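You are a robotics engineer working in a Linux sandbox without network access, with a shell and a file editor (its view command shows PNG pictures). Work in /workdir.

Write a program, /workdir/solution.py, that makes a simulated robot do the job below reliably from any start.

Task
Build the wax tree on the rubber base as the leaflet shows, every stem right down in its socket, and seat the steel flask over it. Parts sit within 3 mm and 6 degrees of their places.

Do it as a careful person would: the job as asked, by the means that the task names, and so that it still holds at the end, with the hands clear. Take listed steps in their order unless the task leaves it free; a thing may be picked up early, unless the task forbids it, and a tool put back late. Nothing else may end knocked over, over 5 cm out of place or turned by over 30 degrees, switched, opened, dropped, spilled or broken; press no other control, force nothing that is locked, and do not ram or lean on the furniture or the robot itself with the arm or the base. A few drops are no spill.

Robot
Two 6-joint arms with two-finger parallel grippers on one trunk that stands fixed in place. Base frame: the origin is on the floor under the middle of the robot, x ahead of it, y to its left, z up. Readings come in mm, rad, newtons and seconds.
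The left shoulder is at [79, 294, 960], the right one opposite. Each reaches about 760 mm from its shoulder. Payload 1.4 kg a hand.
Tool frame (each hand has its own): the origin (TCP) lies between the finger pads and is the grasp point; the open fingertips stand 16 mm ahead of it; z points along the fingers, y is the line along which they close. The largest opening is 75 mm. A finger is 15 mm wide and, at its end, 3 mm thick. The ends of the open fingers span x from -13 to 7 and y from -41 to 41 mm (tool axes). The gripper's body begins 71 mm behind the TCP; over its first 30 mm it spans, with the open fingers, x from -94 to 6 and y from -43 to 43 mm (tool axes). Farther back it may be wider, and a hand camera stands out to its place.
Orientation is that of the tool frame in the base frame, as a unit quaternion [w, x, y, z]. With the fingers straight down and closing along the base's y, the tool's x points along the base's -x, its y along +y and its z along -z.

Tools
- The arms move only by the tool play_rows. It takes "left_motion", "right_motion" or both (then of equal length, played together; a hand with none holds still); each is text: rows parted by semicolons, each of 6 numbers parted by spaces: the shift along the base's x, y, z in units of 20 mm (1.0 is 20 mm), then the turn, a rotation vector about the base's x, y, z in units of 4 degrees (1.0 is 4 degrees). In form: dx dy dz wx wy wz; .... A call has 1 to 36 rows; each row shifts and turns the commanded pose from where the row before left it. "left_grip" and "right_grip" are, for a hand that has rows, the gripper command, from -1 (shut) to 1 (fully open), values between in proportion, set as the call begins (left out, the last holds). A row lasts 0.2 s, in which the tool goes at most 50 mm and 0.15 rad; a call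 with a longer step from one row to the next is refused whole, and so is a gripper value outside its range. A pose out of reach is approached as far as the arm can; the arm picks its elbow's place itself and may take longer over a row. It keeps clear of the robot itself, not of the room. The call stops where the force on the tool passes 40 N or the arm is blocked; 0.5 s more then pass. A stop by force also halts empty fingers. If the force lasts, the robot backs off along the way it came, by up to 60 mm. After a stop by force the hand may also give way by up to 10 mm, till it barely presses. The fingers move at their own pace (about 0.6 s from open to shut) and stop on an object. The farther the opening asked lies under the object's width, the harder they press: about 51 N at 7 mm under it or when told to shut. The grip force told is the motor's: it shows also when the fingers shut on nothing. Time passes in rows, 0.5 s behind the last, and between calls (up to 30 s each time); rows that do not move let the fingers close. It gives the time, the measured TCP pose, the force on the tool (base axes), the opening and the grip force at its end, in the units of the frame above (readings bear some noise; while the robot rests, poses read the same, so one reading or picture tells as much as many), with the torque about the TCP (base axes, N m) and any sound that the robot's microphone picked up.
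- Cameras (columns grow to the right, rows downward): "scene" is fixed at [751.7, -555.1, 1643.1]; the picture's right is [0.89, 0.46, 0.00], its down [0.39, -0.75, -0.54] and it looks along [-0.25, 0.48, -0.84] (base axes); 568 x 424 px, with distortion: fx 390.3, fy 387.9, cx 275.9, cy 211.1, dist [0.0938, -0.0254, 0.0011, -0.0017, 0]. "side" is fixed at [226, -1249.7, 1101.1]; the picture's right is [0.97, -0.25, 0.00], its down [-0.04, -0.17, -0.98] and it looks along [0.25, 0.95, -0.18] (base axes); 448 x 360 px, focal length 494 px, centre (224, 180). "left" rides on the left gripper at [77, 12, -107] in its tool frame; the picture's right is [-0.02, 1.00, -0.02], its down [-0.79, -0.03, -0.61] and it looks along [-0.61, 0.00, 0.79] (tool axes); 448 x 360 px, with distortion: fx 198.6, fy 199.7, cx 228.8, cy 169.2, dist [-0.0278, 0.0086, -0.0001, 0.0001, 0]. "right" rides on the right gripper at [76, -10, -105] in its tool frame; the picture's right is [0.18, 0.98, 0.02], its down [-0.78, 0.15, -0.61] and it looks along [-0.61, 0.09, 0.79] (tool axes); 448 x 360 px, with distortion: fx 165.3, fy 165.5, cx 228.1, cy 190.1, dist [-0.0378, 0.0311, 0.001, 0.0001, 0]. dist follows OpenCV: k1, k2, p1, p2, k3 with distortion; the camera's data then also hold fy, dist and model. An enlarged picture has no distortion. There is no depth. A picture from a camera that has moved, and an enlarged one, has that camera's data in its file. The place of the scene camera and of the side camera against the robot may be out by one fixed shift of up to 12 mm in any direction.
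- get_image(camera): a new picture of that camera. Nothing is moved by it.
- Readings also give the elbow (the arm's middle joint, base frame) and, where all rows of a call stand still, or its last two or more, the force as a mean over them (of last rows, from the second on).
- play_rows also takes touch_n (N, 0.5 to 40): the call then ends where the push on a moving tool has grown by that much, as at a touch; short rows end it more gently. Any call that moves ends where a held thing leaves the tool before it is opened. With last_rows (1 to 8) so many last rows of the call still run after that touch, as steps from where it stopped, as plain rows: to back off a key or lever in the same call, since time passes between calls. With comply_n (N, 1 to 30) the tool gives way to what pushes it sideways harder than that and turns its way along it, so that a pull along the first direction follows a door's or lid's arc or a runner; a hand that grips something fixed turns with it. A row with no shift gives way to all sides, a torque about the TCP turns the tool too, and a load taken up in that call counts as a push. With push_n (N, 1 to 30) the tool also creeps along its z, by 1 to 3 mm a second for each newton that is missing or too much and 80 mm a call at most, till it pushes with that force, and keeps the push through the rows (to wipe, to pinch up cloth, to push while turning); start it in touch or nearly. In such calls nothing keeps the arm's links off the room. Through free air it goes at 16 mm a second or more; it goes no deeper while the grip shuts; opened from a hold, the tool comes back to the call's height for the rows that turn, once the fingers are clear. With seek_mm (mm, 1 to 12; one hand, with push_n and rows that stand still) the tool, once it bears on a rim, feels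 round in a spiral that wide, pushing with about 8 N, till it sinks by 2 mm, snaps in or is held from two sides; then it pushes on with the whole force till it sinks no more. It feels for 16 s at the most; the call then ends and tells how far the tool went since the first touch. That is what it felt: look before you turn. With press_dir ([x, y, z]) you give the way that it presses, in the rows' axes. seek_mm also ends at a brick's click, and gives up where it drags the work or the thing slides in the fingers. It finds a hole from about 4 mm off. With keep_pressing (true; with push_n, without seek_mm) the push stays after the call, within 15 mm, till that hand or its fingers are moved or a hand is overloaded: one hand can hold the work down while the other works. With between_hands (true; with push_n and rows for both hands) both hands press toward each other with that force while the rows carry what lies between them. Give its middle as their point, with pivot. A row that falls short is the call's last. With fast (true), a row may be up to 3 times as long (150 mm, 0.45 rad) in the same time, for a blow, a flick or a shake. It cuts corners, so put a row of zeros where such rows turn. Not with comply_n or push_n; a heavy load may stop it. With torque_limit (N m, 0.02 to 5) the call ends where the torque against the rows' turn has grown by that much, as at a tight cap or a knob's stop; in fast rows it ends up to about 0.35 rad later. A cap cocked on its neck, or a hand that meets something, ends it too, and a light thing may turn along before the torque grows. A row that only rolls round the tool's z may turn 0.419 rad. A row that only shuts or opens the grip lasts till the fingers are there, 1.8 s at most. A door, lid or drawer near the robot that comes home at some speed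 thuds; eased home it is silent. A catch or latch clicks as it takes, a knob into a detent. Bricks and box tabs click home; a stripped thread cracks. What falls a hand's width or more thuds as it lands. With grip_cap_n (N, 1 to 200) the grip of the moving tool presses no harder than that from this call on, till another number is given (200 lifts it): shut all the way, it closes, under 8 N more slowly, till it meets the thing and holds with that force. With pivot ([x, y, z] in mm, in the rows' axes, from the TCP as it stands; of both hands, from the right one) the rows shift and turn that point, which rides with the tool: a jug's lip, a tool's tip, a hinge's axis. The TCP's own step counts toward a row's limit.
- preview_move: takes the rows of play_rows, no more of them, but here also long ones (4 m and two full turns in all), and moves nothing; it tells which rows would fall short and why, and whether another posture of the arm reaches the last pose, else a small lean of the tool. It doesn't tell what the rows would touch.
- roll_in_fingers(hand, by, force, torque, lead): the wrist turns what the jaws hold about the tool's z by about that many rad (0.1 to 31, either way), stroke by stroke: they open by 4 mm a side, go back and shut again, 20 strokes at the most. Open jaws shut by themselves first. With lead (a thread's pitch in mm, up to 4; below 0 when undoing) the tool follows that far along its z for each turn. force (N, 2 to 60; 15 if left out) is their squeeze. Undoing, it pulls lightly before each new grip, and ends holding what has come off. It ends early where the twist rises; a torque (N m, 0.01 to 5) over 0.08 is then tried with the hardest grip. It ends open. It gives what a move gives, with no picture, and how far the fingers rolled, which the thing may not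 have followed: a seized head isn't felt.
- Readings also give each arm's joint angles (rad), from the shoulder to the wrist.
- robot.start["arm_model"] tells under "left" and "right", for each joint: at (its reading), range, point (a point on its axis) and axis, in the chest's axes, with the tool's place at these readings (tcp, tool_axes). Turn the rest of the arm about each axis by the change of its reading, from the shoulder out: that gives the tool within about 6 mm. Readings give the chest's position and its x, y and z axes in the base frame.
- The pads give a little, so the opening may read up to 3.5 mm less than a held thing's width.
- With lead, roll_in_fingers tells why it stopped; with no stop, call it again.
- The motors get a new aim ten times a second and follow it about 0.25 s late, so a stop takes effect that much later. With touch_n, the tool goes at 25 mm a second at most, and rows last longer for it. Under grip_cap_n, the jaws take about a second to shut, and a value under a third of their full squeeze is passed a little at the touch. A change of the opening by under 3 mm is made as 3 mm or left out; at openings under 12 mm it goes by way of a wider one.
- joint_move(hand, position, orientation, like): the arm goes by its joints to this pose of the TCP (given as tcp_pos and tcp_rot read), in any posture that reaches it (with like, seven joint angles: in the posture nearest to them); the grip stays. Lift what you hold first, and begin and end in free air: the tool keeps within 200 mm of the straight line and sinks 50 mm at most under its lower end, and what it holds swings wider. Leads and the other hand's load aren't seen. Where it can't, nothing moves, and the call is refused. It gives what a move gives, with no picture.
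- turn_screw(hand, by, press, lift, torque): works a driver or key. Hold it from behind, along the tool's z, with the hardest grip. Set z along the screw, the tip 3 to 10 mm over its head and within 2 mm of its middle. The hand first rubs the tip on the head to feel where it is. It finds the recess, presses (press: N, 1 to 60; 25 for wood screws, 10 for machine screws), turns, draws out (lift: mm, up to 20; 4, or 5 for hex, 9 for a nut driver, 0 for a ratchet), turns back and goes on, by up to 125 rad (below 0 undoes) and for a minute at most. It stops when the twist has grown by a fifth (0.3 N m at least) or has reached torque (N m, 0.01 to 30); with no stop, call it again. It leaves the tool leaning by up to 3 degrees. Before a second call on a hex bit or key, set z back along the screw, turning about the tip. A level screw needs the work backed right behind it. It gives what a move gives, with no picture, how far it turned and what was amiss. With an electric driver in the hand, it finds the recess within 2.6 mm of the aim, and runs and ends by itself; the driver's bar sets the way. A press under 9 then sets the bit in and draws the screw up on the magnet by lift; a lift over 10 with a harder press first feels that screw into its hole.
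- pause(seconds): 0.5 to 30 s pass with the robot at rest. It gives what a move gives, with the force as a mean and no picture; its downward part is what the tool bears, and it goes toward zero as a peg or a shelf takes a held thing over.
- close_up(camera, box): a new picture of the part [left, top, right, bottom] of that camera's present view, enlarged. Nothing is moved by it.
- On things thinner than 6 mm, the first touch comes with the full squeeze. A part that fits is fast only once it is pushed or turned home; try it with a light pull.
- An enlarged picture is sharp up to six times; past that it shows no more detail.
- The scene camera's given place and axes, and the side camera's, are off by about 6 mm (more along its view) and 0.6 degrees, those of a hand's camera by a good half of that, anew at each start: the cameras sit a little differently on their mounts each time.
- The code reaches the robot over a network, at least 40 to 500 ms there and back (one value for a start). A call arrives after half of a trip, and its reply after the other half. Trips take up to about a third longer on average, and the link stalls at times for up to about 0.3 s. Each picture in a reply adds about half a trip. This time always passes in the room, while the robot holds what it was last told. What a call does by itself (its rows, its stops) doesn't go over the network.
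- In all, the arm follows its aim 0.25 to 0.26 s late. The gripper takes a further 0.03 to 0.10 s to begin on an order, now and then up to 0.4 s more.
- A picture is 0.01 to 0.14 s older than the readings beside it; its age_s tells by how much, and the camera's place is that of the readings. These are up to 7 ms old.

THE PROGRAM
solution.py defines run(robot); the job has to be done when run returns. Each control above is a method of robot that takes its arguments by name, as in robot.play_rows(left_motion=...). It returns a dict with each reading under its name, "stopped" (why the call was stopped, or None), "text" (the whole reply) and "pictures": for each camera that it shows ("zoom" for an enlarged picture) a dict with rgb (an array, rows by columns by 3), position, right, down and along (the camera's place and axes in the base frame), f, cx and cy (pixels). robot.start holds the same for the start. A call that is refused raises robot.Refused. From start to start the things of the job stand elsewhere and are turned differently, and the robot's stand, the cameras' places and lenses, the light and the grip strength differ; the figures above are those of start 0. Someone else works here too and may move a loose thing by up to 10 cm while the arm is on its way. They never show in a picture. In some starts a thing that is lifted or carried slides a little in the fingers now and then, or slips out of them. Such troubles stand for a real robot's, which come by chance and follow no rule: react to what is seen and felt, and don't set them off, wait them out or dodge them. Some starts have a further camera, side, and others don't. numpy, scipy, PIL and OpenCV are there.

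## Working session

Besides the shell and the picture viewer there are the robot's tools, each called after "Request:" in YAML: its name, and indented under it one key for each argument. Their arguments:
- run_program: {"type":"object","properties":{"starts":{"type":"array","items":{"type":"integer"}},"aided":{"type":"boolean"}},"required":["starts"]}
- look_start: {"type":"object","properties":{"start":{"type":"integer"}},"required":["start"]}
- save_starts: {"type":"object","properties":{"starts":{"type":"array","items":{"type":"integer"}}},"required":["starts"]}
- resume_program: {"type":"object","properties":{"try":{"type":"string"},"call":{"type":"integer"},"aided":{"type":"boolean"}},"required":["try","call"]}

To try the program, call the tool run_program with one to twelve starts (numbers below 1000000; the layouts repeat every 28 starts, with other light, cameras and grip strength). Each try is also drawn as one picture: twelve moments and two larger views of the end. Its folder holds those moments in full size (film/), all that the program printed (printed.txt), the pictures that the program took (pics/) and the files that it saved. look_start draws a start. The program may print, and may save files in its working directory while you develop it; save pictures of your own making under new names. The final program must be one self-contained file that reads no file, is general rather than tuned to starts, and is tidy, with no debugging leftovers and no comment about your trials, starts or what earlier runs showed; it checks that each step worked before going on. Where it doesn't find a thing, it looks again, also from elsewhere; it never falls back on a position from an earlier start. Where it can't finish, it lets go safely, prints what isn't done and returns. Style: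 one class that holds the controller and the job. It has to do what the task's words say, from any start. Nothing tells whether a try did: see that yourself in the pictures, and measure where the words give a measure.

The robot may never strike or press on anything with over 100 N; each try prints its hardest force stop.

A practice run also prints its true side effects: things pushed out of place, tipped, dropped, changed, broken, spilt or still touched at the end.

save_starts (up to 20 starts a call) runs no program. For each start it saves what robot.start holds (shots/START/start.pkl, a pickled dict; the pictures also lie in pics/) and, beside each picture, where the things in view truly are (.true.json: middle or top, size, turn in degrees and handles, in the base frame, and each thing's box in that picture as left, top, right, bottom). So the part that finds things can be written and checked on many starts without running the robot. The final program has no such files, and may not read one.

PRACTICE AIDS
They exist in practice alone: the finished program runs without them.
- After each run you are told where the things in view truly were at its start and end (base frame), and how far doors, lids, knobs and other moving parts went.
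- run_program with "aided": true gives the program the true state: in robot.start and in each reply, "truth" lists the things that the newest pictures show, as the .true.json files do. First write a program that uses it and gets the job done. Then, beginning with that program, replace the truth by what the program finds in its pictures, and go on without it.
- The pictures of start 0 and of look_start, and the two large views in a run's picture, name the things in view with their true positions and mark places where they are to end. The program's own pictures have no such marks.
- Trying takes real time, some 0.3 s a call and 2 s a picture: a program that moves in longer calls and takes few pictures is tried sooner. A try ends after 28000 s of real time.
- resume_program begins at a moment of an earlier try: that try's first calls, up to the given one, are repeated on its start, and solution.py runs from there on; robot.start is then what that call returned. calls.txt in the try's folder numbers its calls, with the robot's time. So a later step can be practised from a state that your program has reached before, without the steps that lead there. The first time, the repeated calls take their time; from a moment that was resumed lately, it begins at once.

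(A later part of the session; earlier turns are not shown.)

```bash
cd /workdir; cat src/d_arm.py src/e_belief.py
```

```text
# ---------------------------------------------------------------- the arms
# Joints are counted here as: heading, three pitches (down is positive), swing, roll; all 0 with the arm stretched ahead.

AXES = np.array([Z, Y, Y, Y, Z, X])
JOINT_OFFSET = np.array([0.012, 0.015, 0.015, 0.03, 0.03, 0.05])  # how far the joints may be from their readings
JOINT_DRIFT = np.array([0.002, 0.006, 0.006, 0.006, 0.006, 0.006])  # how much that changes over a radian of travel
JOINT_PLAY = np.array([0.003, 0.0015, 0.0015, 0.004, 0.005, 0.006])  # how much of it is new after each move
BALL = mesh(lathe([(0.5, -0.9), (1, -0.35), (1, 0.35), (0.5, 0.9)], 7))
PALM = np.array([(-94, -43, -101), (6, 43, -71)])
PALM_SHAPE = mesh(cuboid(*PALM))
PALM_STUDS = studs(PALM_SHAPE, 22)
FINGER_STUDS = np.vstack([points[(points[:, 2] > low) & (points[:, 2] <= high)] for points, low, high in
                          ((studs(fingers(20), 5), -2, 17), (studs(fingers(20), 10), -30, -2), (studs(fingers(20), 20), -72, -30))])
FINE_STUDS = studs(fingers(20), 3)[studs(fingers(20), 3)[:, 2] > -35]
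GRAZE = np.interp(np.r_[FINGER_STUDS[:, 2], PALM_STUDS[:, 2]], (-40, 5), (0, 4))  # fingertips may come nearer to the bench
TRAVEL_PACE = 32.0
STANDOFF = 35.0
OPEN_TO_LEAVE = 13.0
PASSING_COST = 7.0  # of passing a part from hand to hand
RELAY_COST = 38.0  # of setting it down and fetching it anew
RUN_UP = np.array([0.012, 0.014, 0.014, 0.02, 0.02, 0.02])  # travel after which a joint has forgotten how it stood
DETOURS = np.random.default_rng(0).normal(0, RUN_UP, (3000, 6))


def describe_arm(name, start):
    """An arm's link lengths, joint limits and bulk, from the robot's own data."""
    model, moving = start["arm_model"][name], [0, 1, 3, 4, 5, 6]
    chest = start["chest position"][2] * Z
    points, axes = np.array(model["point"])[moving] + chest, unit(np.array(model["axis"])[moving])
    tool = pose(Rotation.from_matrix(np.transpose(model["tool_axes"])).as_matrix(), model["tcp"] + chest)
    wrist = points[5] + axes[5] * (axes[5] @ (points[4] - points[5]))
    foot = np.r_[points[0, :2], points[1, 2]]
    arm = Record(name=name, foot=foot, wrist=apply(inverse(tool), wrist),
                 lengths=np.linalg.norm(np.diff([foot, *points[1:4], wrist], axis=0), axis=1))
    arm.flange = turn(90 * DEG * Y) @ shift(-arm.wrist)
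    q = joints(arm, tool)
    sign = np.sign(np.einsum("kij,kj,ki->k", links(arm, q)[:6, :3, :3], AXES, axes))
    arm.limits = arm.ends = np.sort(q + sign * (np.array(model["range"]).T - model["at"])[:, moving], axis=0)
    arm.ends[0, 2] = max(arm.ends[0, 2], 0.03)
    arm.mount = inverse(tool_pose(start, name)) @ camera_pose(start["pictures"][name])
    camera = apply(arm.mount, -14 * Z)
    balls = ([(1, x * X, 45) for x in np.linspace(0, arm.lengths[1], 6)]
             + [(2, k * arm.lengths[2] * X + (1 - k) * 55 * Z, 36) for k in np.linspace(0, 1, 8)]
             + [(3, arm.lengths[3] * k * X + z * Z, 36) for k, z in ((0.5, 0), (1, 0), (1, 50))]
             + [(6, np.array([-44, 0, -125]), 33), (6, camera, 18)]
             + [(6, camera * [k, k, 1], 10) for k in (0, 0.2, 0.4, 0.6, 0.8)])
    arm.ball_links, arm.ball_points, arm.ball_radii = map(np.array, zip(*balls))
    return arm


def tool_pose(reply, name):
    return pose(Rotation.from_quat(np.roll(reply[f"{name}_tcp_rot"], -1)).as_matrix(), reply[f"{name}_tcp_pos"])


def camera_pose(picture):
    axes = np.transpose([picture["right"], picture["down"], picture["along"]])
    return pose(Rotation.from_matrix(axes).as_matrix(), picture["position"])


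def links(arm, q):
    """The frames of the six joints and of the tool, for one posture or for many."""
    T, frames = np.eye(4), []
    for k, offset in enumerate([arm.foot, *np.outer(arm.lengths, X), 0 * X]):
        K, angle = np.pad(skew(AXES[k]), (0, 1)), q[..., k, None, None]
        T = T @ (shift(offset) + np.sin(angle) * K + (1 - np.cos(angle)) * (K @ K))
        frames.append(T)
    return np.stack(frames + [T @ arm.flange], axis=-3)


def tool_at(arm, q):
    return links(arm, q)[..., 6, :, :]


def tool_motion(arm, q):
    """How the tool is nudged by each joint."""
    frames = links(arm, q)
    frames = inverse(frames[6]) @ frames[:6]
    axes = np.einsum("kij,kj->ki", frames[:, :3, :3], AXES)
    return np.c_[np.cross(frames[:, :3, 3], axes), axes].T


def bend(arm, out, up, pitch):
    """The three pitch joints that bring the fourth joint so far out and up from the shoulder."""
    upper, lower = arm.lengths[1:3]
    cosine = (out ** 2 + up ** 2 - upper ** 2 - lower ** 2) / (2 * upper * lower)
    elbow = np.arccos(np.clip(cosine, -1, 1)) - np.maximum(cosine - 1, 0)
    shoulder = np.arctan2(-up, out) - np.arctan2(lower * np.sin(elbow), upper + lower * np.cos(elbow))
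    return shoulder, elbow, pitch - shoulder - elbow


def joints(arm, T):
    """The posture for one tool pose or for many. Out of reach, it lies outside the joints' limits."""
    x, y, z = np.moveaxis(T[..., :3, :3] @ arm.wrist + T[..., :3, 3] - arm.foot, -1, 0)
    heading = np.arctan2(y, x)
    c, s = np.cos(heading)[..., None], np.sin(heading)[..., None]
    ahead, aside, above = c * T[..., 0, :3] + s * T[..., 1, :3], c * T[..., 1, :3] - s * T[..., 0, :3], T[..., 2, :3]
    pitch = np.arctan2(-above[..., 2], ahead[..., 2])
    top = np.sin(pitch)[..., None] * ahead + np.cos(pitch)[..., None] * above
    pitches = bend(arm, np.hypot(x, y) - arm.lengths[0] - arm.lengths[3] * np.cos(pitch), z + arm.lengths[3] * np.sin(pitch), pitch)
    return np.stack([heading, *pitches, np.arcsin(np.clip(aside[..., 2], -1, 1)), np.arctan2(top[..., 1], -top[..., 0])], axis=-1)


def leeway(arm, q):
    """How far (rad) a posture keeps from the joints' limits, from a stretched elbow and from a folded wrist."""
    return np.minimum(q - arm.limits[0] - [0, 0, 0.12, 0, 0.25, 0], arm.limits[1] - q - [0, 0, 0.3, 0, 0.25, 0]).min(-1)


def overreach(arm, q):
    """How far (rad) the worst of some postures lies beyond the joints' limits."""
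    return np.maximum(arm.limits[0] - q, q - arm.limits[1]).max()


def bulk(arm, q, narrow, wide):
    """The room that an arm takes in each of several postures while its fingers move between two openings."""
    frames = links(arm, np.atleast_2d(q))
    carriers = frames[:, arm.ball_links]
    balls = np.einsum("nkij,kj->nki", carriers[..., :3, :3], arm.ball_points) + carriers[..., :3, 3]
    narrow, wide = (np.broadcast_to(width, len(frames))[:, None] for width in (narrow, wide))
    return Record(T=frames[:, 6], balls=balls, radii=arm.ball_radii, narrow=narrow, wide=wide)


def hand_studs(body):
    """Points on the fingers and the palm."""
    side = np.r_[np.sign(FINGER_STUDS[:, 1]), np.zeros(len(PALM_STUDS))]
    return apply(body.T, np.vstack([FINGER_STUDS, PALM_STUDS]) + (side * (body.wide / 2 - 10))[..., None] * Y)


def box_distance(dx, dy, dz):
    outside = np.sqrt(np.maximum(dx, 0) ** 2 + np.maximum(dy, 0) ** 2 + np.maximum(dz, 0) ** 2)
    return outside + np.minimum(np.maximum(np.maximum(dx, dy), dz), 0)


def hand_distance(body, points, which=slice(None)):
    """Distance of each point from the fingers and the palm, for each posture."""
    x, y, z = np.moveaxis(apply(inverse(body.T[which]), points), -1, 0)
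    y, least, thickness = np.abs(y), np.interp(z, FINGER[:, 0], FINGER[:, 1]), np.interp(z, FINGER[:, 0], FINGER[:, 2])
    finger = box_distance(np.maximum(0.77 * (least - x), x - 7),
                          np.maximum(body.narrow[which] / 2 - y, y - body.wide[which] / 2 - thickness), np.maximum(z - 16, -71 - z))
    return np.minimum(finger, box_distance(*[np.maximum(low - v, v - high) for v, low, high in zip((x, y, z), *PALM)]))


def open_hand(T, width, opening):
    """Hands at poses T whose fingers move between a width and that much more."""
    return Record(T=T, narrow=np.reshape(width, (-1, 1)), wide=np.reshape(width + opening, (-1, 1)))


@functools.lru_cache
def own_costs(kind):
    """What each grip costs by itself. It is no good if more of the hand than its pads touches the part."""
    grips = kind.grips
    room = hand_distance(open_hand(grips.T, grips.width + 9, grips.opening - 9), studs(kind.shape, kind.shape.radius / 12)).min(1)
    return grips.cost + np.where(room > 1.2, 3 / np.clip(room, 1, 3), np.inf)


def passing_costs(giver, kind, held, width, opening):
    """What it costs the other hand, for each twin of each grip, to take over a part that a hand holds like this."""
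    tools = (held @ kind.twins[:, None] @ kind.grips.T).reshape(-1, 4, 4)
    cost = np.where((tools[:, 2, 2] < 0.5) & ~np.resize(kind.grips.rough, len(tools)), np.resize(own_costs(kind), len(tools)), np.inf)
    points = [FINE_STUDS + np.sign(FINE_STUDS) * Y * (span / 2 - 10) for span in (width, width + opening)]
    points = np.vstack(points + [hand_studs(open_hand(np.eye(4), width, 0))[0]])
    for back, stride, weight in ((0, 9, 0), (0, 1, 12), (12, 1, 4)):
        live = np.isfinite(cost)
        poses = tools[live] @ shift(-back * Z)
        taker = open_hand(poses, *[np.resize(span, len(live))[live] for span in (kind.grips.width, kind.grips.opening)])
        room = hand_distance(taker, points[::stride]).min(1)
        for body, owner in ((taker, giver), (open_hand(inverse(poses), width, opening), giver.other)):
            carried = owner.ball_links == 6
            room = np.minimum(room, (hand_distance(body, owner.ball_points[carried]) - owner.ball_radii[carried] - 6).min(1))
        cost[live] += np.where(room > 1, weight / np.clip(room, 1, 10), np.inf)
    return cost.reshape(len(kind.twins), -1)


@functools.cache
def passing_table(giver, kind, k):
    return passing_costs(giver, kind, inverse(kind.grips.T[k]), kind.grips.width[k], min(kind.grips.opening[k], OPEN_TO_LEAVE)).min(0)


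def arm_distance(body, points):
    """Distance of the arm's links and of its camera from the nearest of some points, for each posture."""
    return (KDTree(points).query(body.balls, distance_upper_bound=120)[0] - body.radii).min(1)


def arms_distance(body, rival):
    """Distance between an arm in each of its postures and the other arm in any of its postures."""
    guard = body.radii + np.where(np.arange(len(body.radii)) < 17, 38, 6)
    centres, radii = rival.balls.reshape(-1, 3), np.tile(guard, len(rival.balls))
    between_balls = np.linalg.norm(body.balls[:, :, None] - centres, axis=-1) - (body.radii + guard)[:, None] / 2
    from_hand = KDTree(hand_studs(rival).reshape(-1, 3)).query(body.balls, distance_upper_bound=150)[0] - guard
    return np.minimum((np.minimum(between_balls.min(1), hand_distance(body, centres)) - radii).min(1), from_hand.min(1))


def trunk_distance(body):
    """Distance of an arm's wrist and hand from the robot's trunk and from its own upper arm."""
    centres = np.concatenate([body.balls[:, 14:], apply(body.T, [(0, 0, -15), (-44, 0, -75)])], axis=1)
    beam = np.hypot(np.maximum(centres[..., 0] - 165, 0), np.maximum(centres[..., 2] - 950, 0))
    own = (np.linalg.norm(centres[:, :, None] - body.balls[:, None, :8], axis=-1) - body.radii[:8]).min(2)
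    return (np.minimum(np.minimum(beam, own), centres[..., 0] - 50) - np.r_[body.radii[14:], 45, 70]).min(1)


def lookouts(arm, random):
    """Many postures from which an arm's camera might watch, with the camera's pose in each."""
    heading, out, up, pitch, swing, roll = random.uniform([-1.4, 80, -130, -0.3, -1.2, -1.9], [1.4, 480, 330, 2.1, 1.2, 1.9], (16000, 6)).T
    q = np.stack([heading, *bend(arm, out, up, pitch), swing, roll], axis=-1)
    q = q[leeway(arm, q) > 0.12]
    q = q[trunk_distance(bulk(arm, q, 0, 75)) > 25]
    return Record(q=q, eye=tool_at(arm, q) @ arm.mount)


def raised(arm, q, height, drawn_in):
    """A posture with the tool lifted to at least some height and drawn toward the shoulder."""
    frames = links(arm, q)
    x, y, up = frames[3, :3, 3] - frames[1, :3, 3]
    up += max(height - frames[6, 2, 3], 0)
    longest = max(np.linalg.norm(frames[3, :3, 3] - frames[1, :3, 3]), 0.98 * arm.lengths[1:3].sum())
    out = min(max(np.hypot(x, y) - drawn_in, min(np.hypot(x, y), 150)), np.sqrt(max(longest ** 2 - up ** 2, 0)))
    return np.clip(np.r_[q[0], bend(arm, out, up, q[1:4].sum()), q[4:]], arm.limits[0] + 0.08, arm.limits[1] - 0.08)


def run_up_for(arm, T, way):
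    """Where the joints start from to come to T against way: each travels far enough to forget how it stood."""
    q = joints(arm, T)
    straight = joints(arm, shift(way) @ T) - q
    starts = np.sign(straight + DETOURS) * np.maximum(np.abs(straight + DETOURS), RUN_UP)
    return starts[np.linalg.norm((starts - straight) @ tool_motion(arm, q).T * [1, 1, 1, 70, 70, 70], axis=1).argmin()]


def eased_path(arm, stops, pace):
    """Postures, one a row, that lead through some stops and slow down at each. pace is in mm a row."""
    path = [stops[0]]
    for a, b in itertools.pairwise(stops):
        poses = tool_at(arm, np.linspace(a, b, 9))
        length = 8 * max(max(distance, 280 * angle) for distance, angle in map(gap, poses, poses[1:]))
        share = np.linspace(0, 1, int(np.ceil(1.5 * (length - 0.1) / pace)) + 1)[1:, None]
        path += list(a + (b - a) * share ** 2 * (3 - 2 * share))


def straight_path(arm, A, B, pace):
    """Postures, one a row, that take the tool straight from A to B."""
    distance, angle = gap(A, B)
    rows = int(max(distance, 150 * angle) / pace) + 1
    return joints(arm, np.array([between(A, B, (row + 1) / rows) for row in range(rows)]))


# ---------------------------------------------------------------- the bench

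BENCH_HEIGHT = 740.0  # where the search for the bench's top begins
HANDY_PLACE = 380 * X  # where both arms work with ease
EASY_REACH = 590.0
CELL = 5.0
LEVELS = np.r_[0, RACK_HEIGHT, 40:361:20]  # heights at which the room over the bench is charted
BENCH_GRID = np.stack(np.meshgrid(np.arange(100, 1000, CELL), np.arange(-750, 750, CELL), [0.0], indexing="ij"), axis=-1)[:, :, 0]


def cells(points):
    """Index into the bench's maps for each point."""
    index = np.rint((points[..., :2] - BENCH_GRID[0, 0, :2]) / CELL).astype(int)
    return tuple(np.moveaxis(np.clip(index, 0, np.array(BENCH_GRID.shape[:2]) - 1), -1, 0))


def beyond_front_edge(bare):
    """The cells between the robot and the bench: its edge is the straight line along which the bare top ends most often."""
    columns = np.flatnonzero(bare.any(0))
    front = bare.argmax(0)[columns]
    lines = front[:-25, None] + ((front[25:] - front[:-25]) / (columns[25:] - columns[:-25]))[:, None] * (np.arange(bare.shape[1]) - columns[:-25, None])
    ahead = lines[:, columns] - front
    return np.arange(len(bare))[:, None] < lines[np.argmax((np.abs(ahead) < 2).sum(1) - (ahead > 3).sum(1))] + 3
# ---------------------------------------------------------------- the robot at work

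class WaxTreeBuilder:
    """Builds the wax tree. One Kalman filter holds where the cameras, the hands and all parts are."""

    def __init__(self, robot):
        self.robot, self.frames, self.doubt = robot, [], np.zeros((0, 0))
        self.random = np.random.default_rng(0)
        self.bench = self.add_frame(Record(), None, shift(BENCH_HEIGHT * Z), spread((0, 0, 30), (0.05, 0.05, 0)))
        self.arms = [self.add_arm(name) for name in ("left", "right")]
        self.arms[0].other, self.arms[1].other = self.arms[::-1]
        self.fixed_cameras = [self.add_camera(name, None, camera_pose(picture), spread(10, 0.6))
                              for name, picture in sorted(robot.start["pictures"].items()) if name in ("scene", "side")]
        self.things = [self.add_frame(Record(kind=kind, found=False, sure=False, checked=False, handled=False, seat=None, seated=False),
                                      self.bench, pose(), spread(0, 0)) for kind in PARTS]
        self.base = self.things[0]
        self.mistakes = []  # what looked like a part from one side only
        self.bare = np.zeros(BENCH_GRID.shape[:2], int)  # how many pictures showed the bench there
        self.clutter = self.unseen = np.full(self.bare.shape, LEVELS[-1])  # how tall an unknown thing there might be
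        self.doubted, self.surveyed, self.troubled, self.failures = [], False, False, 0
        self.take_readings(robot.start)

    # ------------------------------------------------------------ what is where

    def add_frame(self, frame, parent, T, doubt):
        frame.parent, frame.T, frame.motion = parent, T, np.eye(6)
        frame.slot = slice(len(self.doubt), len(self.doubt) + len(doubt))
        self.doubt = block_diag(self.doubt, doubt)
        self.frames.append(frame)
        return frame

    def add_camera(self, name, parent, T, doubt):
        return self.add_frame(Record(name=name, lens=lens_of(self.robot.start["pictures"][name])), parent, T, doubt)

    def add_arm(self, name):
        """An arm's joints differ from their readings by a slowly changing offset and by their play."""
        arm = describe_arm(name, self.robot.start)
        arm.sent = tool_pose(self.robot.start, name)
        arm.read = arm.goal = arm.home = joints(arm, arm.sent)
        arm.errors, arm.trim, arm.lead, arm.friction = np.zeros((2, 6)), np.zeros(6), np.zeros(6), np.zeros(6)
        arm.load = arm.way_out = None
        self.add_frame(arm, None, arm.sent, np.diag(np.r_[JOINT_OFFSET, JOINT_PLAY] ** 2))
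        arm.camera = self.add_camera(name, arm, arm.mount, spread(3, 0.4))
        arm.lookouts = lookouts(arm, self.random)
        return arm

    def take_readings(self, reply):
        for arm in self.arms:
            read = joints(arm, tool_pose(reply, arm.name))
            moved = np.abs(read - arm.read)
            kept = np.r_[np.ones(6), np.full(6, np.exp(-moved.max() / 0.02))]
            arm.errors *= kept.reshape(2, 6)
            self.fade(arm, kept, np.diag(np.r_[JOINT_DRIFT ** 2 * moved.max(), JOINT_PLAY ** 2 * (1 - kept[6:] ** 2)]))
            arm.read, arm.width, arm.force = read, reply[f"{arm.name}_gripper_width"], np.array(reply[f"{arm.name}_ft_force"])
            self.refresh(arm)

    def refresh(self, arm):
        arm.q, arm.limits = arm.read + arm.errors.sum(0), arm.ends + arm.errors[0]
        arm.limits[0, 2] = max(arm.limits[0, 2], arm.ends[0, 2])
        arm.T, arm.motion = tool_at(arm, arm.q), np.tile(tool_motion(arm, arm.q), 2)

    def world(self, frame):
        return frame.T if frame.parent is None else self.world(frame.parent) @ frame.T

    def sensitivity(self, frame):
        """How a frame is nudged by each entry of the filter's state."""
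        J = np.zeros((6, len(self.doubt)))
        J[:, frame.slot] = frame.motion
        return J if frame.parent is None else J + adjoint(inverse(frame.T)) @ self.sensitivity(frame.parent)

    def relation(self, frame, to):
        T = inverse(self.world(to)) @ self.world(frame)
        return T, self.sensitivity(frame) - adjoint(inverse(T)) @ self.sensitivity(to)

    def loosen(self, frame, doubt):
        self.doubt[frame.slot, frame.slot] += doubt

    def attach(self, thing, parent):
        """From now on a thing moves with another frame."""
        thing.T, J = self.relation(thing, parent)
        thing.parent = parent
        self.doubt[thing.slot] = J @ self.doubt
        self.doubt[:, thing.slot] = self.doubt @ J.T

    def relabel(self, thing, T):
        """Turns the frame of a thing that has nothing attached to it."""
        thing.T = thing.T @ T
        self.doubt[thing.slot] = adjoint(inverse(T)) @ self.doubt[thing.slot]
        self.doubt[:, thing.slot] = self.doubt[:, thing.slot] @ adjoint(inverse(T)).T

    def fade(self, frame, kept, doubt):
        """Keeps only a share of what is known of a frame's small errors, and makes up for that with fresh doubt."""
        self.doubt[frame.slot] *= kept[:, None]
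        self.doubt[:, frame.slot] *= kept
        self.loosen(frame, doubt)

    def unsettle(self, thing, amount=1.0):
        """Allows for a thing, and all that carries it, having been moved by a touch."""
        if thing.parent is self.bench:
            loose = thing.rest.wobble >= 1
            self.loosen(thing, amount ** 2 * spread((0.8, 0.8, 0.1 * loose), (0.6 * loose, 0.6 * loose, 40 / thing.kind.shape.radius), thing.T))
        elif thing.parent in self.arms:
            lever = adjoint(inverse(thing.T) @ shift(8 * Z))
            self.loosen(thing, amount ** 2 * lever @ spread((0.4, 0.15, 0.4), (0.6, 1.5, 0.6)) @ lever.T)
        elif thing.seated and thing.kind.play is not None:
            kept, place = np.exp(-amount ** 2 / 4), min(thing.seat.T @ thing.kind.twins, key=lambda T: gap(T, thing.T)[1])
            thing.T = nudge(place, kept * difference(place, thing.T))
            self.fade(thing, np.full(6, kept), (1 - kept ** 2) * thing.kind.play)
        else:
            lever = adjoint(shift(thing.kind.tip + 4 * Z))
            self.loosen(thing, amount ** 2 * lever @ spread((0.2, 0.2, 0.5), (1.5, 2.5, 1.2) if thing.kind in TIERS else 0.5) @ lever.T)
        if thing.parent in self.things:
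            self.unsettle(thing.parent, amount)

    def assume(self, thing, parent, T, doubt):
        """Forgets where a thing was and starts from a guess."""
        thing.parent, thing.T = parent, T
        self.doubt[thing.slot] = self.doubt[:, thing.slot] = 0
        self.loosen(thing, doubt)

    def learn(self, J, noise, info, pull):
        """Takes a measured pose, in information form, into the filter. J is its sensitivity."""
        cross = self.doubt @ J.T
        gain = cross @ np.linalg.inv(np.eye(6) + info @ (J @ cross + noise))
        change = gain @ pull
        self.doubt -= gain @ info @ cross.T
        self.doubt = (self.doubt + self.doubt.T) / 2
        for frame in self.frames:
            if hasattr(frame, "errors"):
                frame.errors += change[frame.slot].reshape(2, 6)
                self.refresh(frame)
            else:
                frame.T = nudge(frame.T, change[frame.slot])

    def belief(self):
        return self.doubt.copy(), [frame.T for frame in self.frames], [arm.errors.copy() for arm in self.arms], [thing.sure for thing in self.things]

    def return_to(self, belief):
        self.doubt = belief[0].copy()
        for frames, key, values in zip((self.frames, self.arms, self.things), ("T", "errors", "sure"), belief[1:]):
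            for frame, value in zip(frames, values):
                setattr(frame, key, copy.copy(value))
        for arm in self.arms:
            self.refresh(arm)

    def lose(self, thing):
        if thing.found and not thing.sure:
            self.mistakes.append(Record(kind=thing.kind, witness=thing.witness, place=self.middle(thing)))
        thing.found = thing.sure = thing.checked = thing.seated = False
        thing.seat = None
        for arm in self.arms:
            arm.load = None if arm.load is thing else arm.load

    def surface(self, thing):
        return apply(self.world(thing), thing.kind.studs)

    def middle(self, thing):
        return apply(self.world(thing), thing.kind.shape.middle)

    def carried_by(self, frame):
        """The parts that sit on a frame, and those that sit on them."""
        return [part for thing in self.known() if thing.parent is frame for part in [thing] + self.carried_by(thing)]

    def known(self, *but):
        return [thing for thing in self.things if thing.found and thing not in but]
```

```bash
cd /workdir; cat src/f_look.py
```

```text
    # ------------------------------------------------------------ looking

    def photograph(self, camera, box, scale=1):
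        reply = self.robot.close_up(camera=camera.name, box=[round(edge) for edge in box])
        return view_of(reply["pictures"]["zoom"], camera, scale)

    def zoom_on(self, camera, points, margin):
        """An enlarged picture of some points with a margin (mm) round them, or None if the camera misses them."""
        lens, seen = camera.lens, apply(inverse(self.world(camera)), points)
        seen = seen[in_view(lens, seen)]
        if len(seen) <= len(points) / 2:
            return None
        uv = pixels(lens, seen)
        size = np.ptp(uv, axis=0) + 2 * margin * lens.f / seen[:, 2].mean()
        half = np.clip((size / lens.size).max(), 1 / 6, 1) * lens.size / 2
        centre = np.clip((uv.min(0) + uv.max(0)) / 2, half, lens.size - half)
        return self.photograph(camera, np.r_[centre - half, centre + half])

    def scenery(self, camera=None):
        """The parts and their holders; for a camera, also the arms. Only its own fingers are just where they are believed."""
        items = [prop(thing.kind.shape, self.world(thing), thing.kind.colour, thing) for thing in self.known()]
        items += [prop(holder(thing.rest.holder), self.bench.T @ shift(thing.T[:3, 3] * [1, 1, 0]), "wood", thing)
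                  for thing in self.known() if thing.parent is self.bench and thing.rest.holder]
        for arm in self.arms if camera else ():
            items += self.arm_scenery(arm, arm.q, 0 if camera is arm.camera else 2.5)
        return items

    def scenery_round(self, focus):
        """What may hide a point on the bench or on the tree; small parts that are farther off count as balls."""
        items = [item for item in self.scenery() if not item.owner or item.owner.parent not in self.arms]
        return [item if item.radius > 30 or np.linalg.norm(item.middle - focus) < 70 else prop(BALL, pose(0.8 * item.radius * np.eye(3), item.middle))
                for item in items]

    def arm_scenery(self, arm, q, margin):
        body = bulk(arm, q, 0, 0)
        return ([prop(fingers(arm.width, margin), body.T[0], "black", arm), prop(PALM_SHAPE, body.T[0], "black")]
                + [prop(BALL, pose(radius * np.eye(3), centre), "black") for centre, radius in zip(body.balls[0], body.radii)])

    def looks(self, thing):
        """As much of a part as shows where it is now."""
        return thing.rest.seen if thing.parent is self.bench else thing.kind

    def in_the_way(self, camera, frame, kind):
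        return occluders([item for item in self.scenery(camera) if item.owner is not frame], self.world(camera),
                         apply(self.world(frame), kind.shape.middle), kind.shape.radius + 5, kind.colour)

    def shown(self, camera, thing):
        """The share of a part that is in a camera's view, with nothing known in front of it."""
        points = apply(self.relation(thing, camera)[0], thing.kind.studs)
        hidden = [first_hits(triangles, points) > 1 for triangles, _ in self.in_the_way(camera, thing, thing.kind)]
        return np.mean(in_view(camera.lens, points, 0.01) & ~np.any(hidden, axis=0))

    def measure(self, view, frame, kind, slack=0.12, least=0.6):
        """Fits a shape where it is expected in a picture and learns from that. Tells whether it was there.

        A small shape's size tells little of its distance, and a ring seen from the front little
        of its tilt; that is left to a second camera.
        """
        guess, J = self.relation(frame, view.camera)
        depth = np.outer(*2 * [np.r_[guess[:3, 3] @ guess[:3, :3], 0, 0, 0] / kind.shape.radius])
        noise = spread(slack, 30 * slack / kind.shape.radius) + 0.2 ** 2 * depth
        doubt = J @ self.doubt @ J.T + noise
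        others = self.in_the_way(view.camera, frame, kind)
        fit = search_pose(view, kind, [guess], doubt, others)
        if fit and fit.quality < 0.75:
            fits = [fit_pose(view, kind, guess, doubt, others, twist) for twist in (fit.twist, 0 * fit.twist)]
            fit = max(filter(None, fits + [fit]), key=lambda fit: fit.quality)
        self.last_fit, self.last_doubt = fit, doubt  # DEV
        frame.proof = fit.proof if fit else 0
        if not fit or fit.quality < least or fit.support < 20 or fit.twist @ np.linalg.solve(doubt, fit.twist) > (50 if getattr(frame, "sure", True) else 18):
            return False
        noise += depth * (0.1 if kind.colour in ("black", "steel") else 2)
        if kind.stem > -np.inf and abs(unit(guess[:3, 3]) @ guess[:3, 1]) > 0.88:
            noise += spread(0, (8, 0, 8))
        self.learn(J, noise, fit.info, (np.linalg.inv(doubt) + fit.info) @ fit.twist)
        return True

    def is_new_side(self, camera, thing):
        """Whether a camera sees a part from another side than the one that it was found from."""
        return unit(self.world(camera)[:3, 3] - self.middle(thing)) @ unit(thing.witness - self.middle(thing)) < np.cos(15 * DEG)

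    def track(self, view, thing):
        """Measures a part, allowing that it was moved if it fits badly where it was."""
        doubt = self.doubt.copy()
        for amount, least in ((0, 0.75), (4, 0.75), (0, 0.6), (2, 0.6)):
            self.unsettle(thing, amount)
            if self.measure(view, thing, self.looks(thing), least=least):
                thing.sure |= self.is_new_side(view.camera, thing)
                return True
            self.doubt = doubt.copy()
        return False

    def picture_of(self, camera, things):
        doubts = [J[:3] @ self.doubt @ J[:3].T for _, J in (self.relation(thing, camera) for thing in things)]
        return self.zoom_on(camera, np.vstack([self.surface(thing) for thing in things]), 5 + 1.5 * np.sqrt(max(map(np.trace, doubts))))

    def look(self, camera, things):
        """Takes one picture of some things and tells for each whether it was seen where expected."""
        view = self.picture_of(camera, things)
        return np.array([bool(view) and self.track(view, thing) for thing in things])

    def best_pose(self, thing, poses, marks):
        """Which of some poses of a part explains best how both hands' cameras show some parts. The first is preferred."""
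        points, scores = np.vstack([self.surface(mark) for mark in marks]), np.zeros(len(poses))
        views = [self.zoom_on(arm.camera, points, 20) for arm in self.arms]
        for view, mark, (k, thing.T) in itertools.product(filter(None, views), marks, enumerate(poses)):
            fit = search_pose(view, self.looks(mark), [self.relation(mark, view.camera)[0]], spread(5, 4), self.in_the_way(view.camera, mark, mark.kind))
            scores[k] += fit.score if fit else 0
        thing.T = poses[0]
        log("  turn", scores[0].round(2), scores.argmax(), scores.max().round(2), np.median(scores).round(2))  # DEV
        return poses[scores.argmax() if scores.max() > scores[0] + 0.1 else 0]

    def check_turn(self, thing):
        """Tries all turns of a part on the bench; the base is judged by the tree that it carries."""
        spot, tree = shift(thing.T[:3, 3]), self.carried_by(thing)[-5:]
        poses = [spot @ turn(yaw * Z) @ inverse(spot) @ thing.T for yaw in (np.arange(0, 360, 10) * DEG if tree else thing.rest.yaws)]
        if thing.kind in TIERS and thing.rest in thing.kind.falls:
            poses += [thing.T @ turn(angle * DEG * Y) for angle in range(15, 360, 15)]
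        best = self.best_pose(thing, poses, tree or [thing])
        if best is not poses[0]:
            self.assume(thing, self.bench, best, thing.rest.doubt)

    def find_in_hand(self, arm):
        """Tries where a part may have slid to in the fingers. Tells whether it is seen there."""
        thing, pads = arm.load, shift(10 * Z)
        poses = [pads @ turn(angle * DEG * Y) @ inverse(pads) @ thing.T for angle in (0, -12, 12, -24, 24, -36, 36)]
        if thing.kind in TIERS:
            pivot = pads if arm.grip.rough else shift(thing.T[:3, 3])
            poses += [pivot @ turn(angle * DEG * thing.T[:3, 1]) @ inverse(pivot) @ thing.T for angle in range(15, 360, 15)]
        best = self.best_pose(thing, poses, [thing])
        self.assume(thing, arm, best, spread((5, 1, 5), (3, 8, 3), best))
        return any([self.look(watcher.camera, [thing])[0] for watcher in (arm, arm.other)])

    def read_hole(self, camera):
        """Finds how the base is turned from the dark corners of its square hole. Tells whether they showed."""
        view = self.zoom_on(camera, self.surface(self.base), 8)
        if not view or not self.track(view, self.base):
            return False
        radius, angle = np.meshgrid((5.4, 5.8, 6.2, 6.6), np.arange(0, 360, 5) * DEG)
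        ring = np.dstack([radius * np.cos(angle), radius * np.sin(angle), 0 * angle + BASE_HEIGHT])
        shade = cv2.remap(view.image.mean(2), pixels(view, apply(self.relation(self.base, camera)[0], ring)).astype(np.float32), None, cv2.INTER_CUBIC)
        wave = np.mean((shade - shade.mean()) * np.exp(4j * angle)) / (shade.std() + 1e-6)
        log("  hole", abs(wave), np.angle(wave) / 4 / DEG)  # DEV
        if abs(wave) < 0.3:
            return False
        self.relabel(self.base, turn(np.angle(wave) / 4 * Z))
        self.loosen(self.base, spread(0, (0, 0, 2)))
        return self.track(view, self.base)

    def look_at_fingers(self, camera, arm):
        shape = fingers(arm.width)
        view = self.zoom_on(camera, apply(arm.T, shape.points[shape.points[:, 2] > -30]), 15)
        return bool(view) and self.measure(view, arm, Record(shape=shape, colour="black", stem=-np.inf), 0.5)

    # ------------------------------------------------------------ searching the bench

    def missing(self, kind):
        return [thing for thing in self.things if thing.kind is kind and not thing.found]

    def rests(self, kind):
        """The ways in which a missing part may lie. The sprue stands in its holder till it is handled."""
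        return kind.rests + kind.falls if any(thing.handled for thing in self.missing(kind)) else kind.rests[kind is SPRUE:]

    def on_bench(self, view, uv, height):
        """Where the rays through some pixels come to a height over the bench."""
        eye = self.world(view.camera)
        ways = rays(view, uv) @ eye[:3, :3].T
        return eye[:3, 3] + ways * (self.bench.T[2, 3] + height - eye[2, 3]) / np.minimum(ways[:, 2:], -1e-3)

    def within_reach(self, points):
        distance = np.min([np.linalg.norm((points - arm.foot)[..., :2], axis=-1) for arm in self.arms], axis=0)
        return (distance < 820) & (points[..., 0] > 150) & (np.abs(points[..., 1]) < 620)

    def spot_by_outline(self, view, kind):
        """Pixels where a picture looks most like a big round part on the bench."""
        back, found, spots = inverse(self.world(view.camera)), [], []
        for place in BENCH_GRID[::14, ::14][self.within_reach(BENCH_GRID[::14, ::14])]:
            guess = back @ self.bench.T @ shift(place)
            if in_view(view, apply(guess, kind.shape.middle)):
                match, twist = slide_outline(view, kind, guess, spread((30, 30, 5), 0))
                found.append((match, pixels(view, apply(nudge(guess, twist), kind.shape.middle))))
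        for match, uv in sorted(found, key=lambda item: -item[0]):
            if match > 0.12 and all(np.linalg.norm(uv - other) > 25 for other in spots):
                spots.append(uv)
        return spots[:3]

    def spot_by_colour(self, view, kind):
        """Pixels where a picture has a patch of a part's colour and size that nothing known explains."""
        back, spots = inverse(self.world(view.camera)), []
        mask = cv2.morphologyEx((tint(view, kind.colour) > 0).astype(np.uint8), cv2.MORPH_CLOSE, np.ones((3, 3)))
        for thing in self.known():
            seen = apply(back, self.surface(thing))
            if thing.kind.colour in (kind.colour, "purple") and seen[:, 2].min() > 30:
                hull = cv2.convexHull(np.rint(pixels(view, seen)).astype(np.int32))
                cv2.polylines(cv2.fillConvexPoly(mask, hull, 0), [hull], True, 0, 3)
        for *corner, width, height, area in cv2.connectedComponentsWithStats(mask)[2][1:]:
            uv = np.add(corner, [width / 2, height / 2])
            place = self.on_bench(view, uv, kind.shape.radius)[0]
            scale = apply(back, place)[2] / view.f
            if self.within_reach(place) and 0.65 < np.hypot(width, height) * scale / kind.shape.radius < 4 and area * scale ** 2 > 25:
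                spots.append(uv)
        return spots

    def identify(self, view, kind, places):
        """Checks in a close picture whether a missing part is there, and takes it into the filter if so.

        places tells where its middle would be for each of its ways to rest.
        """
        eye, fits = self.world(view.camera), []
        others = occluders(self.scenery(view.camera), eye, places[0], kind.shape.radius + 15, kind.colour)
        for rest, place in zip(self.rests(kind), places):
            poses = [turn(yaw * Z) @ rest.T for yaw in rest.yaws]
            poses = [inverse(eye) @ shift(place - apply(T, rest.seen.shape.middle)) @ T for T in poses]
            doubt = rest.doubt * np.outer(*2 * [[0, 0, 0, 1, 1, 1]]) + spread(np.sqrt(self.doubt[2, 2] + 40), 1)
            fits.append((search_pose(view, rest.seen, poses, doubt, others), rest))
        fit, rest = max(fits, key=lambda pair: pair[0].quality + 0.07 * pair[0].proof if pair[0] else 0)
        self.last_fit = fit  # DEV
        if not fit or fit.quality < 0.72:
            return False
        thing, T = self.missing(kind)[0], inverse(self.bench.T) @ eye @ fit.T @ inverse(rest.T)
        self.assume(thing, self.bench, shift(T[:3, 3] * [1, 1, 0]) @ turn(np.arctan2(T[1, 0], T[0, 0]) * Z) @ rest.T, rest.doubt)
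        taken = [self.middle(other) for other in self.known()]
        taken += [mistake.place for mistake in self.mistakes if mistake.kind is kind and np.linalg.norm(mistake.witness - eye[:3, 3]) < 40]
        if all(np.linalg.norm(place - self.middle(thing)) > 15 for place in taken):
            thing.rest, thing.witness, thing.found = rest, eye[:3, 3], True
            thing.found = self.measure(view, thing, rest.seen)
        return thing.found

    def cross_check(self, camera):
        """Looks at the parts that have shown from one side only. One that does not show from here too, or is counted twice, was a mistake."""
        for thing in self.in_plain_view(camera):
            real = thing.sure or not self.is_new_side(camera, thing) or self.look(camera, [thing])[0]
            if not real or any(other.kind is thing.kind and gap(self.world(other), self.world(thing))[0] < 12 for other in self.known(thing)):
                log("MISTAKE", thing.kind.name, self.middle(thing).round(), real)  # DEV
                self.lose(thing)

    def chart(self, view):
        """Notes where a picture shows the bare bench or rack: nothing stands there, nor between there and the camera."""
        T = self.relation(self.bench, view.camera)[0]
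        seen = apply(T, BENCH_GRID + LEVELS[:, None, None, None] * Z)
        shows = in_view(view, seen) & (np.sum(seen ** 2, axis=-1) < 2.8 * view.f * (seen @ T[:3, 2]) ** 2 / inverse(T)[2, 3])
        column, row = np.moveaxis(np.clip(pixels(view, seen), 0, view.size - 1).astype(int), -1, 0)
        distances = {thing: np.linalg.norm((BENCH_GRID - thing.T[:3, 3])[..., :2], axis=-1)
                     for thing in self.known() if thing.parent is self.bench and thing.sure and thing.rest in thing.kind.rests}
        for level, radius in enumerate((90, 30)):
            near = shows[level] & np.any([distance < radius for thing, distance in distances.items() if thing.rest.holder == LEVELS[level]], axis=0)
            if near.sum() > 8 * radius:
                top = plain_area(view, row[level, near], column[level, near])
                self.bare += shows[0] & (top[row[0], column[0]] > level)
                free = (shows & (cv2.morphologyEx(top, cv2.MORPH_CLOSE, np.ones((19, 19)))[row, column] > 0))[level:]
                self.unseen = np.minimum(self.unseen, np.where(free.any(0), LEVELS[level + free.argmax(0)], LEVELS[-1]))
        for thing, distance in distances.items():
            under = distance < (28 if thing.rest.holder else min(thing.kind.shape.radius, 54) + 10)
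            self.unseen[under], self.bare[under] = thing.rest.holder, 0 if thing.rest.holder else 2
        self.clutter = self.unseen * ~beyond_front_edge(self.bare > 1) if np.sum(self.bare > 1) > 3000 else self.unseen

    def scan(self, camera):
        """Searches all that a camera sees for the parts that are missing, and charts the bench."""
        size, tried = camera.lens.size, []

        def follow_up(view, kind, spots):
            for uv in spots:
                places = [self.on_bench(view, uv, apply(rest.T, rest.seen.shape.middle)[2])[0] for rest in self.rests(kind)]
                if self.missing(kind) and all(kind is not other or np.linalg.norm(places[0] - there) > 8 for other, there in tried):
                    tried.append((kind, places[0]))
                    close = self.zoom_on(camera, places, kind.shape.radius + 12)
                    if close:
                        self.identify(close, kind, places)

        if self.get_bearings(camera, 5):
            self.cross_check(camera)
        whole = self.photograph(camera, np.r_[0, 0, size], 2)
        for kind in (BASE, FLASK):
            if self.missing(kind):
                follow_up(whole, kind, self.spot_by_outline(whole, kind))
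        for corner in sorted(itertools.product((0, 0.3, 0.6), repeat=2), key=lambda corner: -corner.count(0.3)):
            kinds = [kind for kind in (*TIERS, HUB, SPRUE) if self.missing(kind)]
            probes = size * (corner + np.array(list(itertools.product((0.05, 0.2, 0.35), repeat=2))))
            if kinds and self.within_reach(self.on_bench(whole, 2 * probes, 0)).any():
                tile = self.photograph(camera, np.r_[size * corner, size * corner + 0.4 * size])
                for kind in kinds:
                    follow_up(tile, kind, self.spot_by_colour(tile, kind))
        self.chart(whole)

    def in_plain_view(self, camera):
        """The parts on the bench that a camera should see well, those first that look largest."""
        sizes = {thing: thing.kind.shape.radius * camera.lens.f / np.linalg.norm(self.relation(thing, camera)[0][:3, 3]) for thing in self.known()}
        return [thing for thing in sorted(sizes, key=sizes.get, reverse=True)
                if thing.parent is self.bench and sizes[thing] > 5.5 and self.shown(camera, thing) > 0.75]

    def get_bearings(self, camera, count):
        """Ties a camera to the bench by a few parts, and tells whether that worked.

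        A part may be taken for its neighbour, so each is tried as the first till most of the others agree.
        """
        things = self.in_plain_view(camera)
        things.sort(key={thing: sum(other.kind is thing.kind for other in things[:k]) for k, thing in enumerate(things)}.get)
        sights = [(view, thing) for thing in things[:count] if (view := self.picture_of(camera, [thing]))]
        before = best = self.belief()
        most = len(sights) > 1
        for first in range(len(sights)):
            if most < 0.7 * len(sights):
                self.return_to(before)
                agreed = sum(self.track(*sight) for sight in sights[first:] + sights[:first])
                most, best = (agreed, self.belief()) if agreed > most else (most, best)
        self.return_to(best)
        log("  bearings", camera.name, most, len(sights))  # DEV
        return most > 1
```

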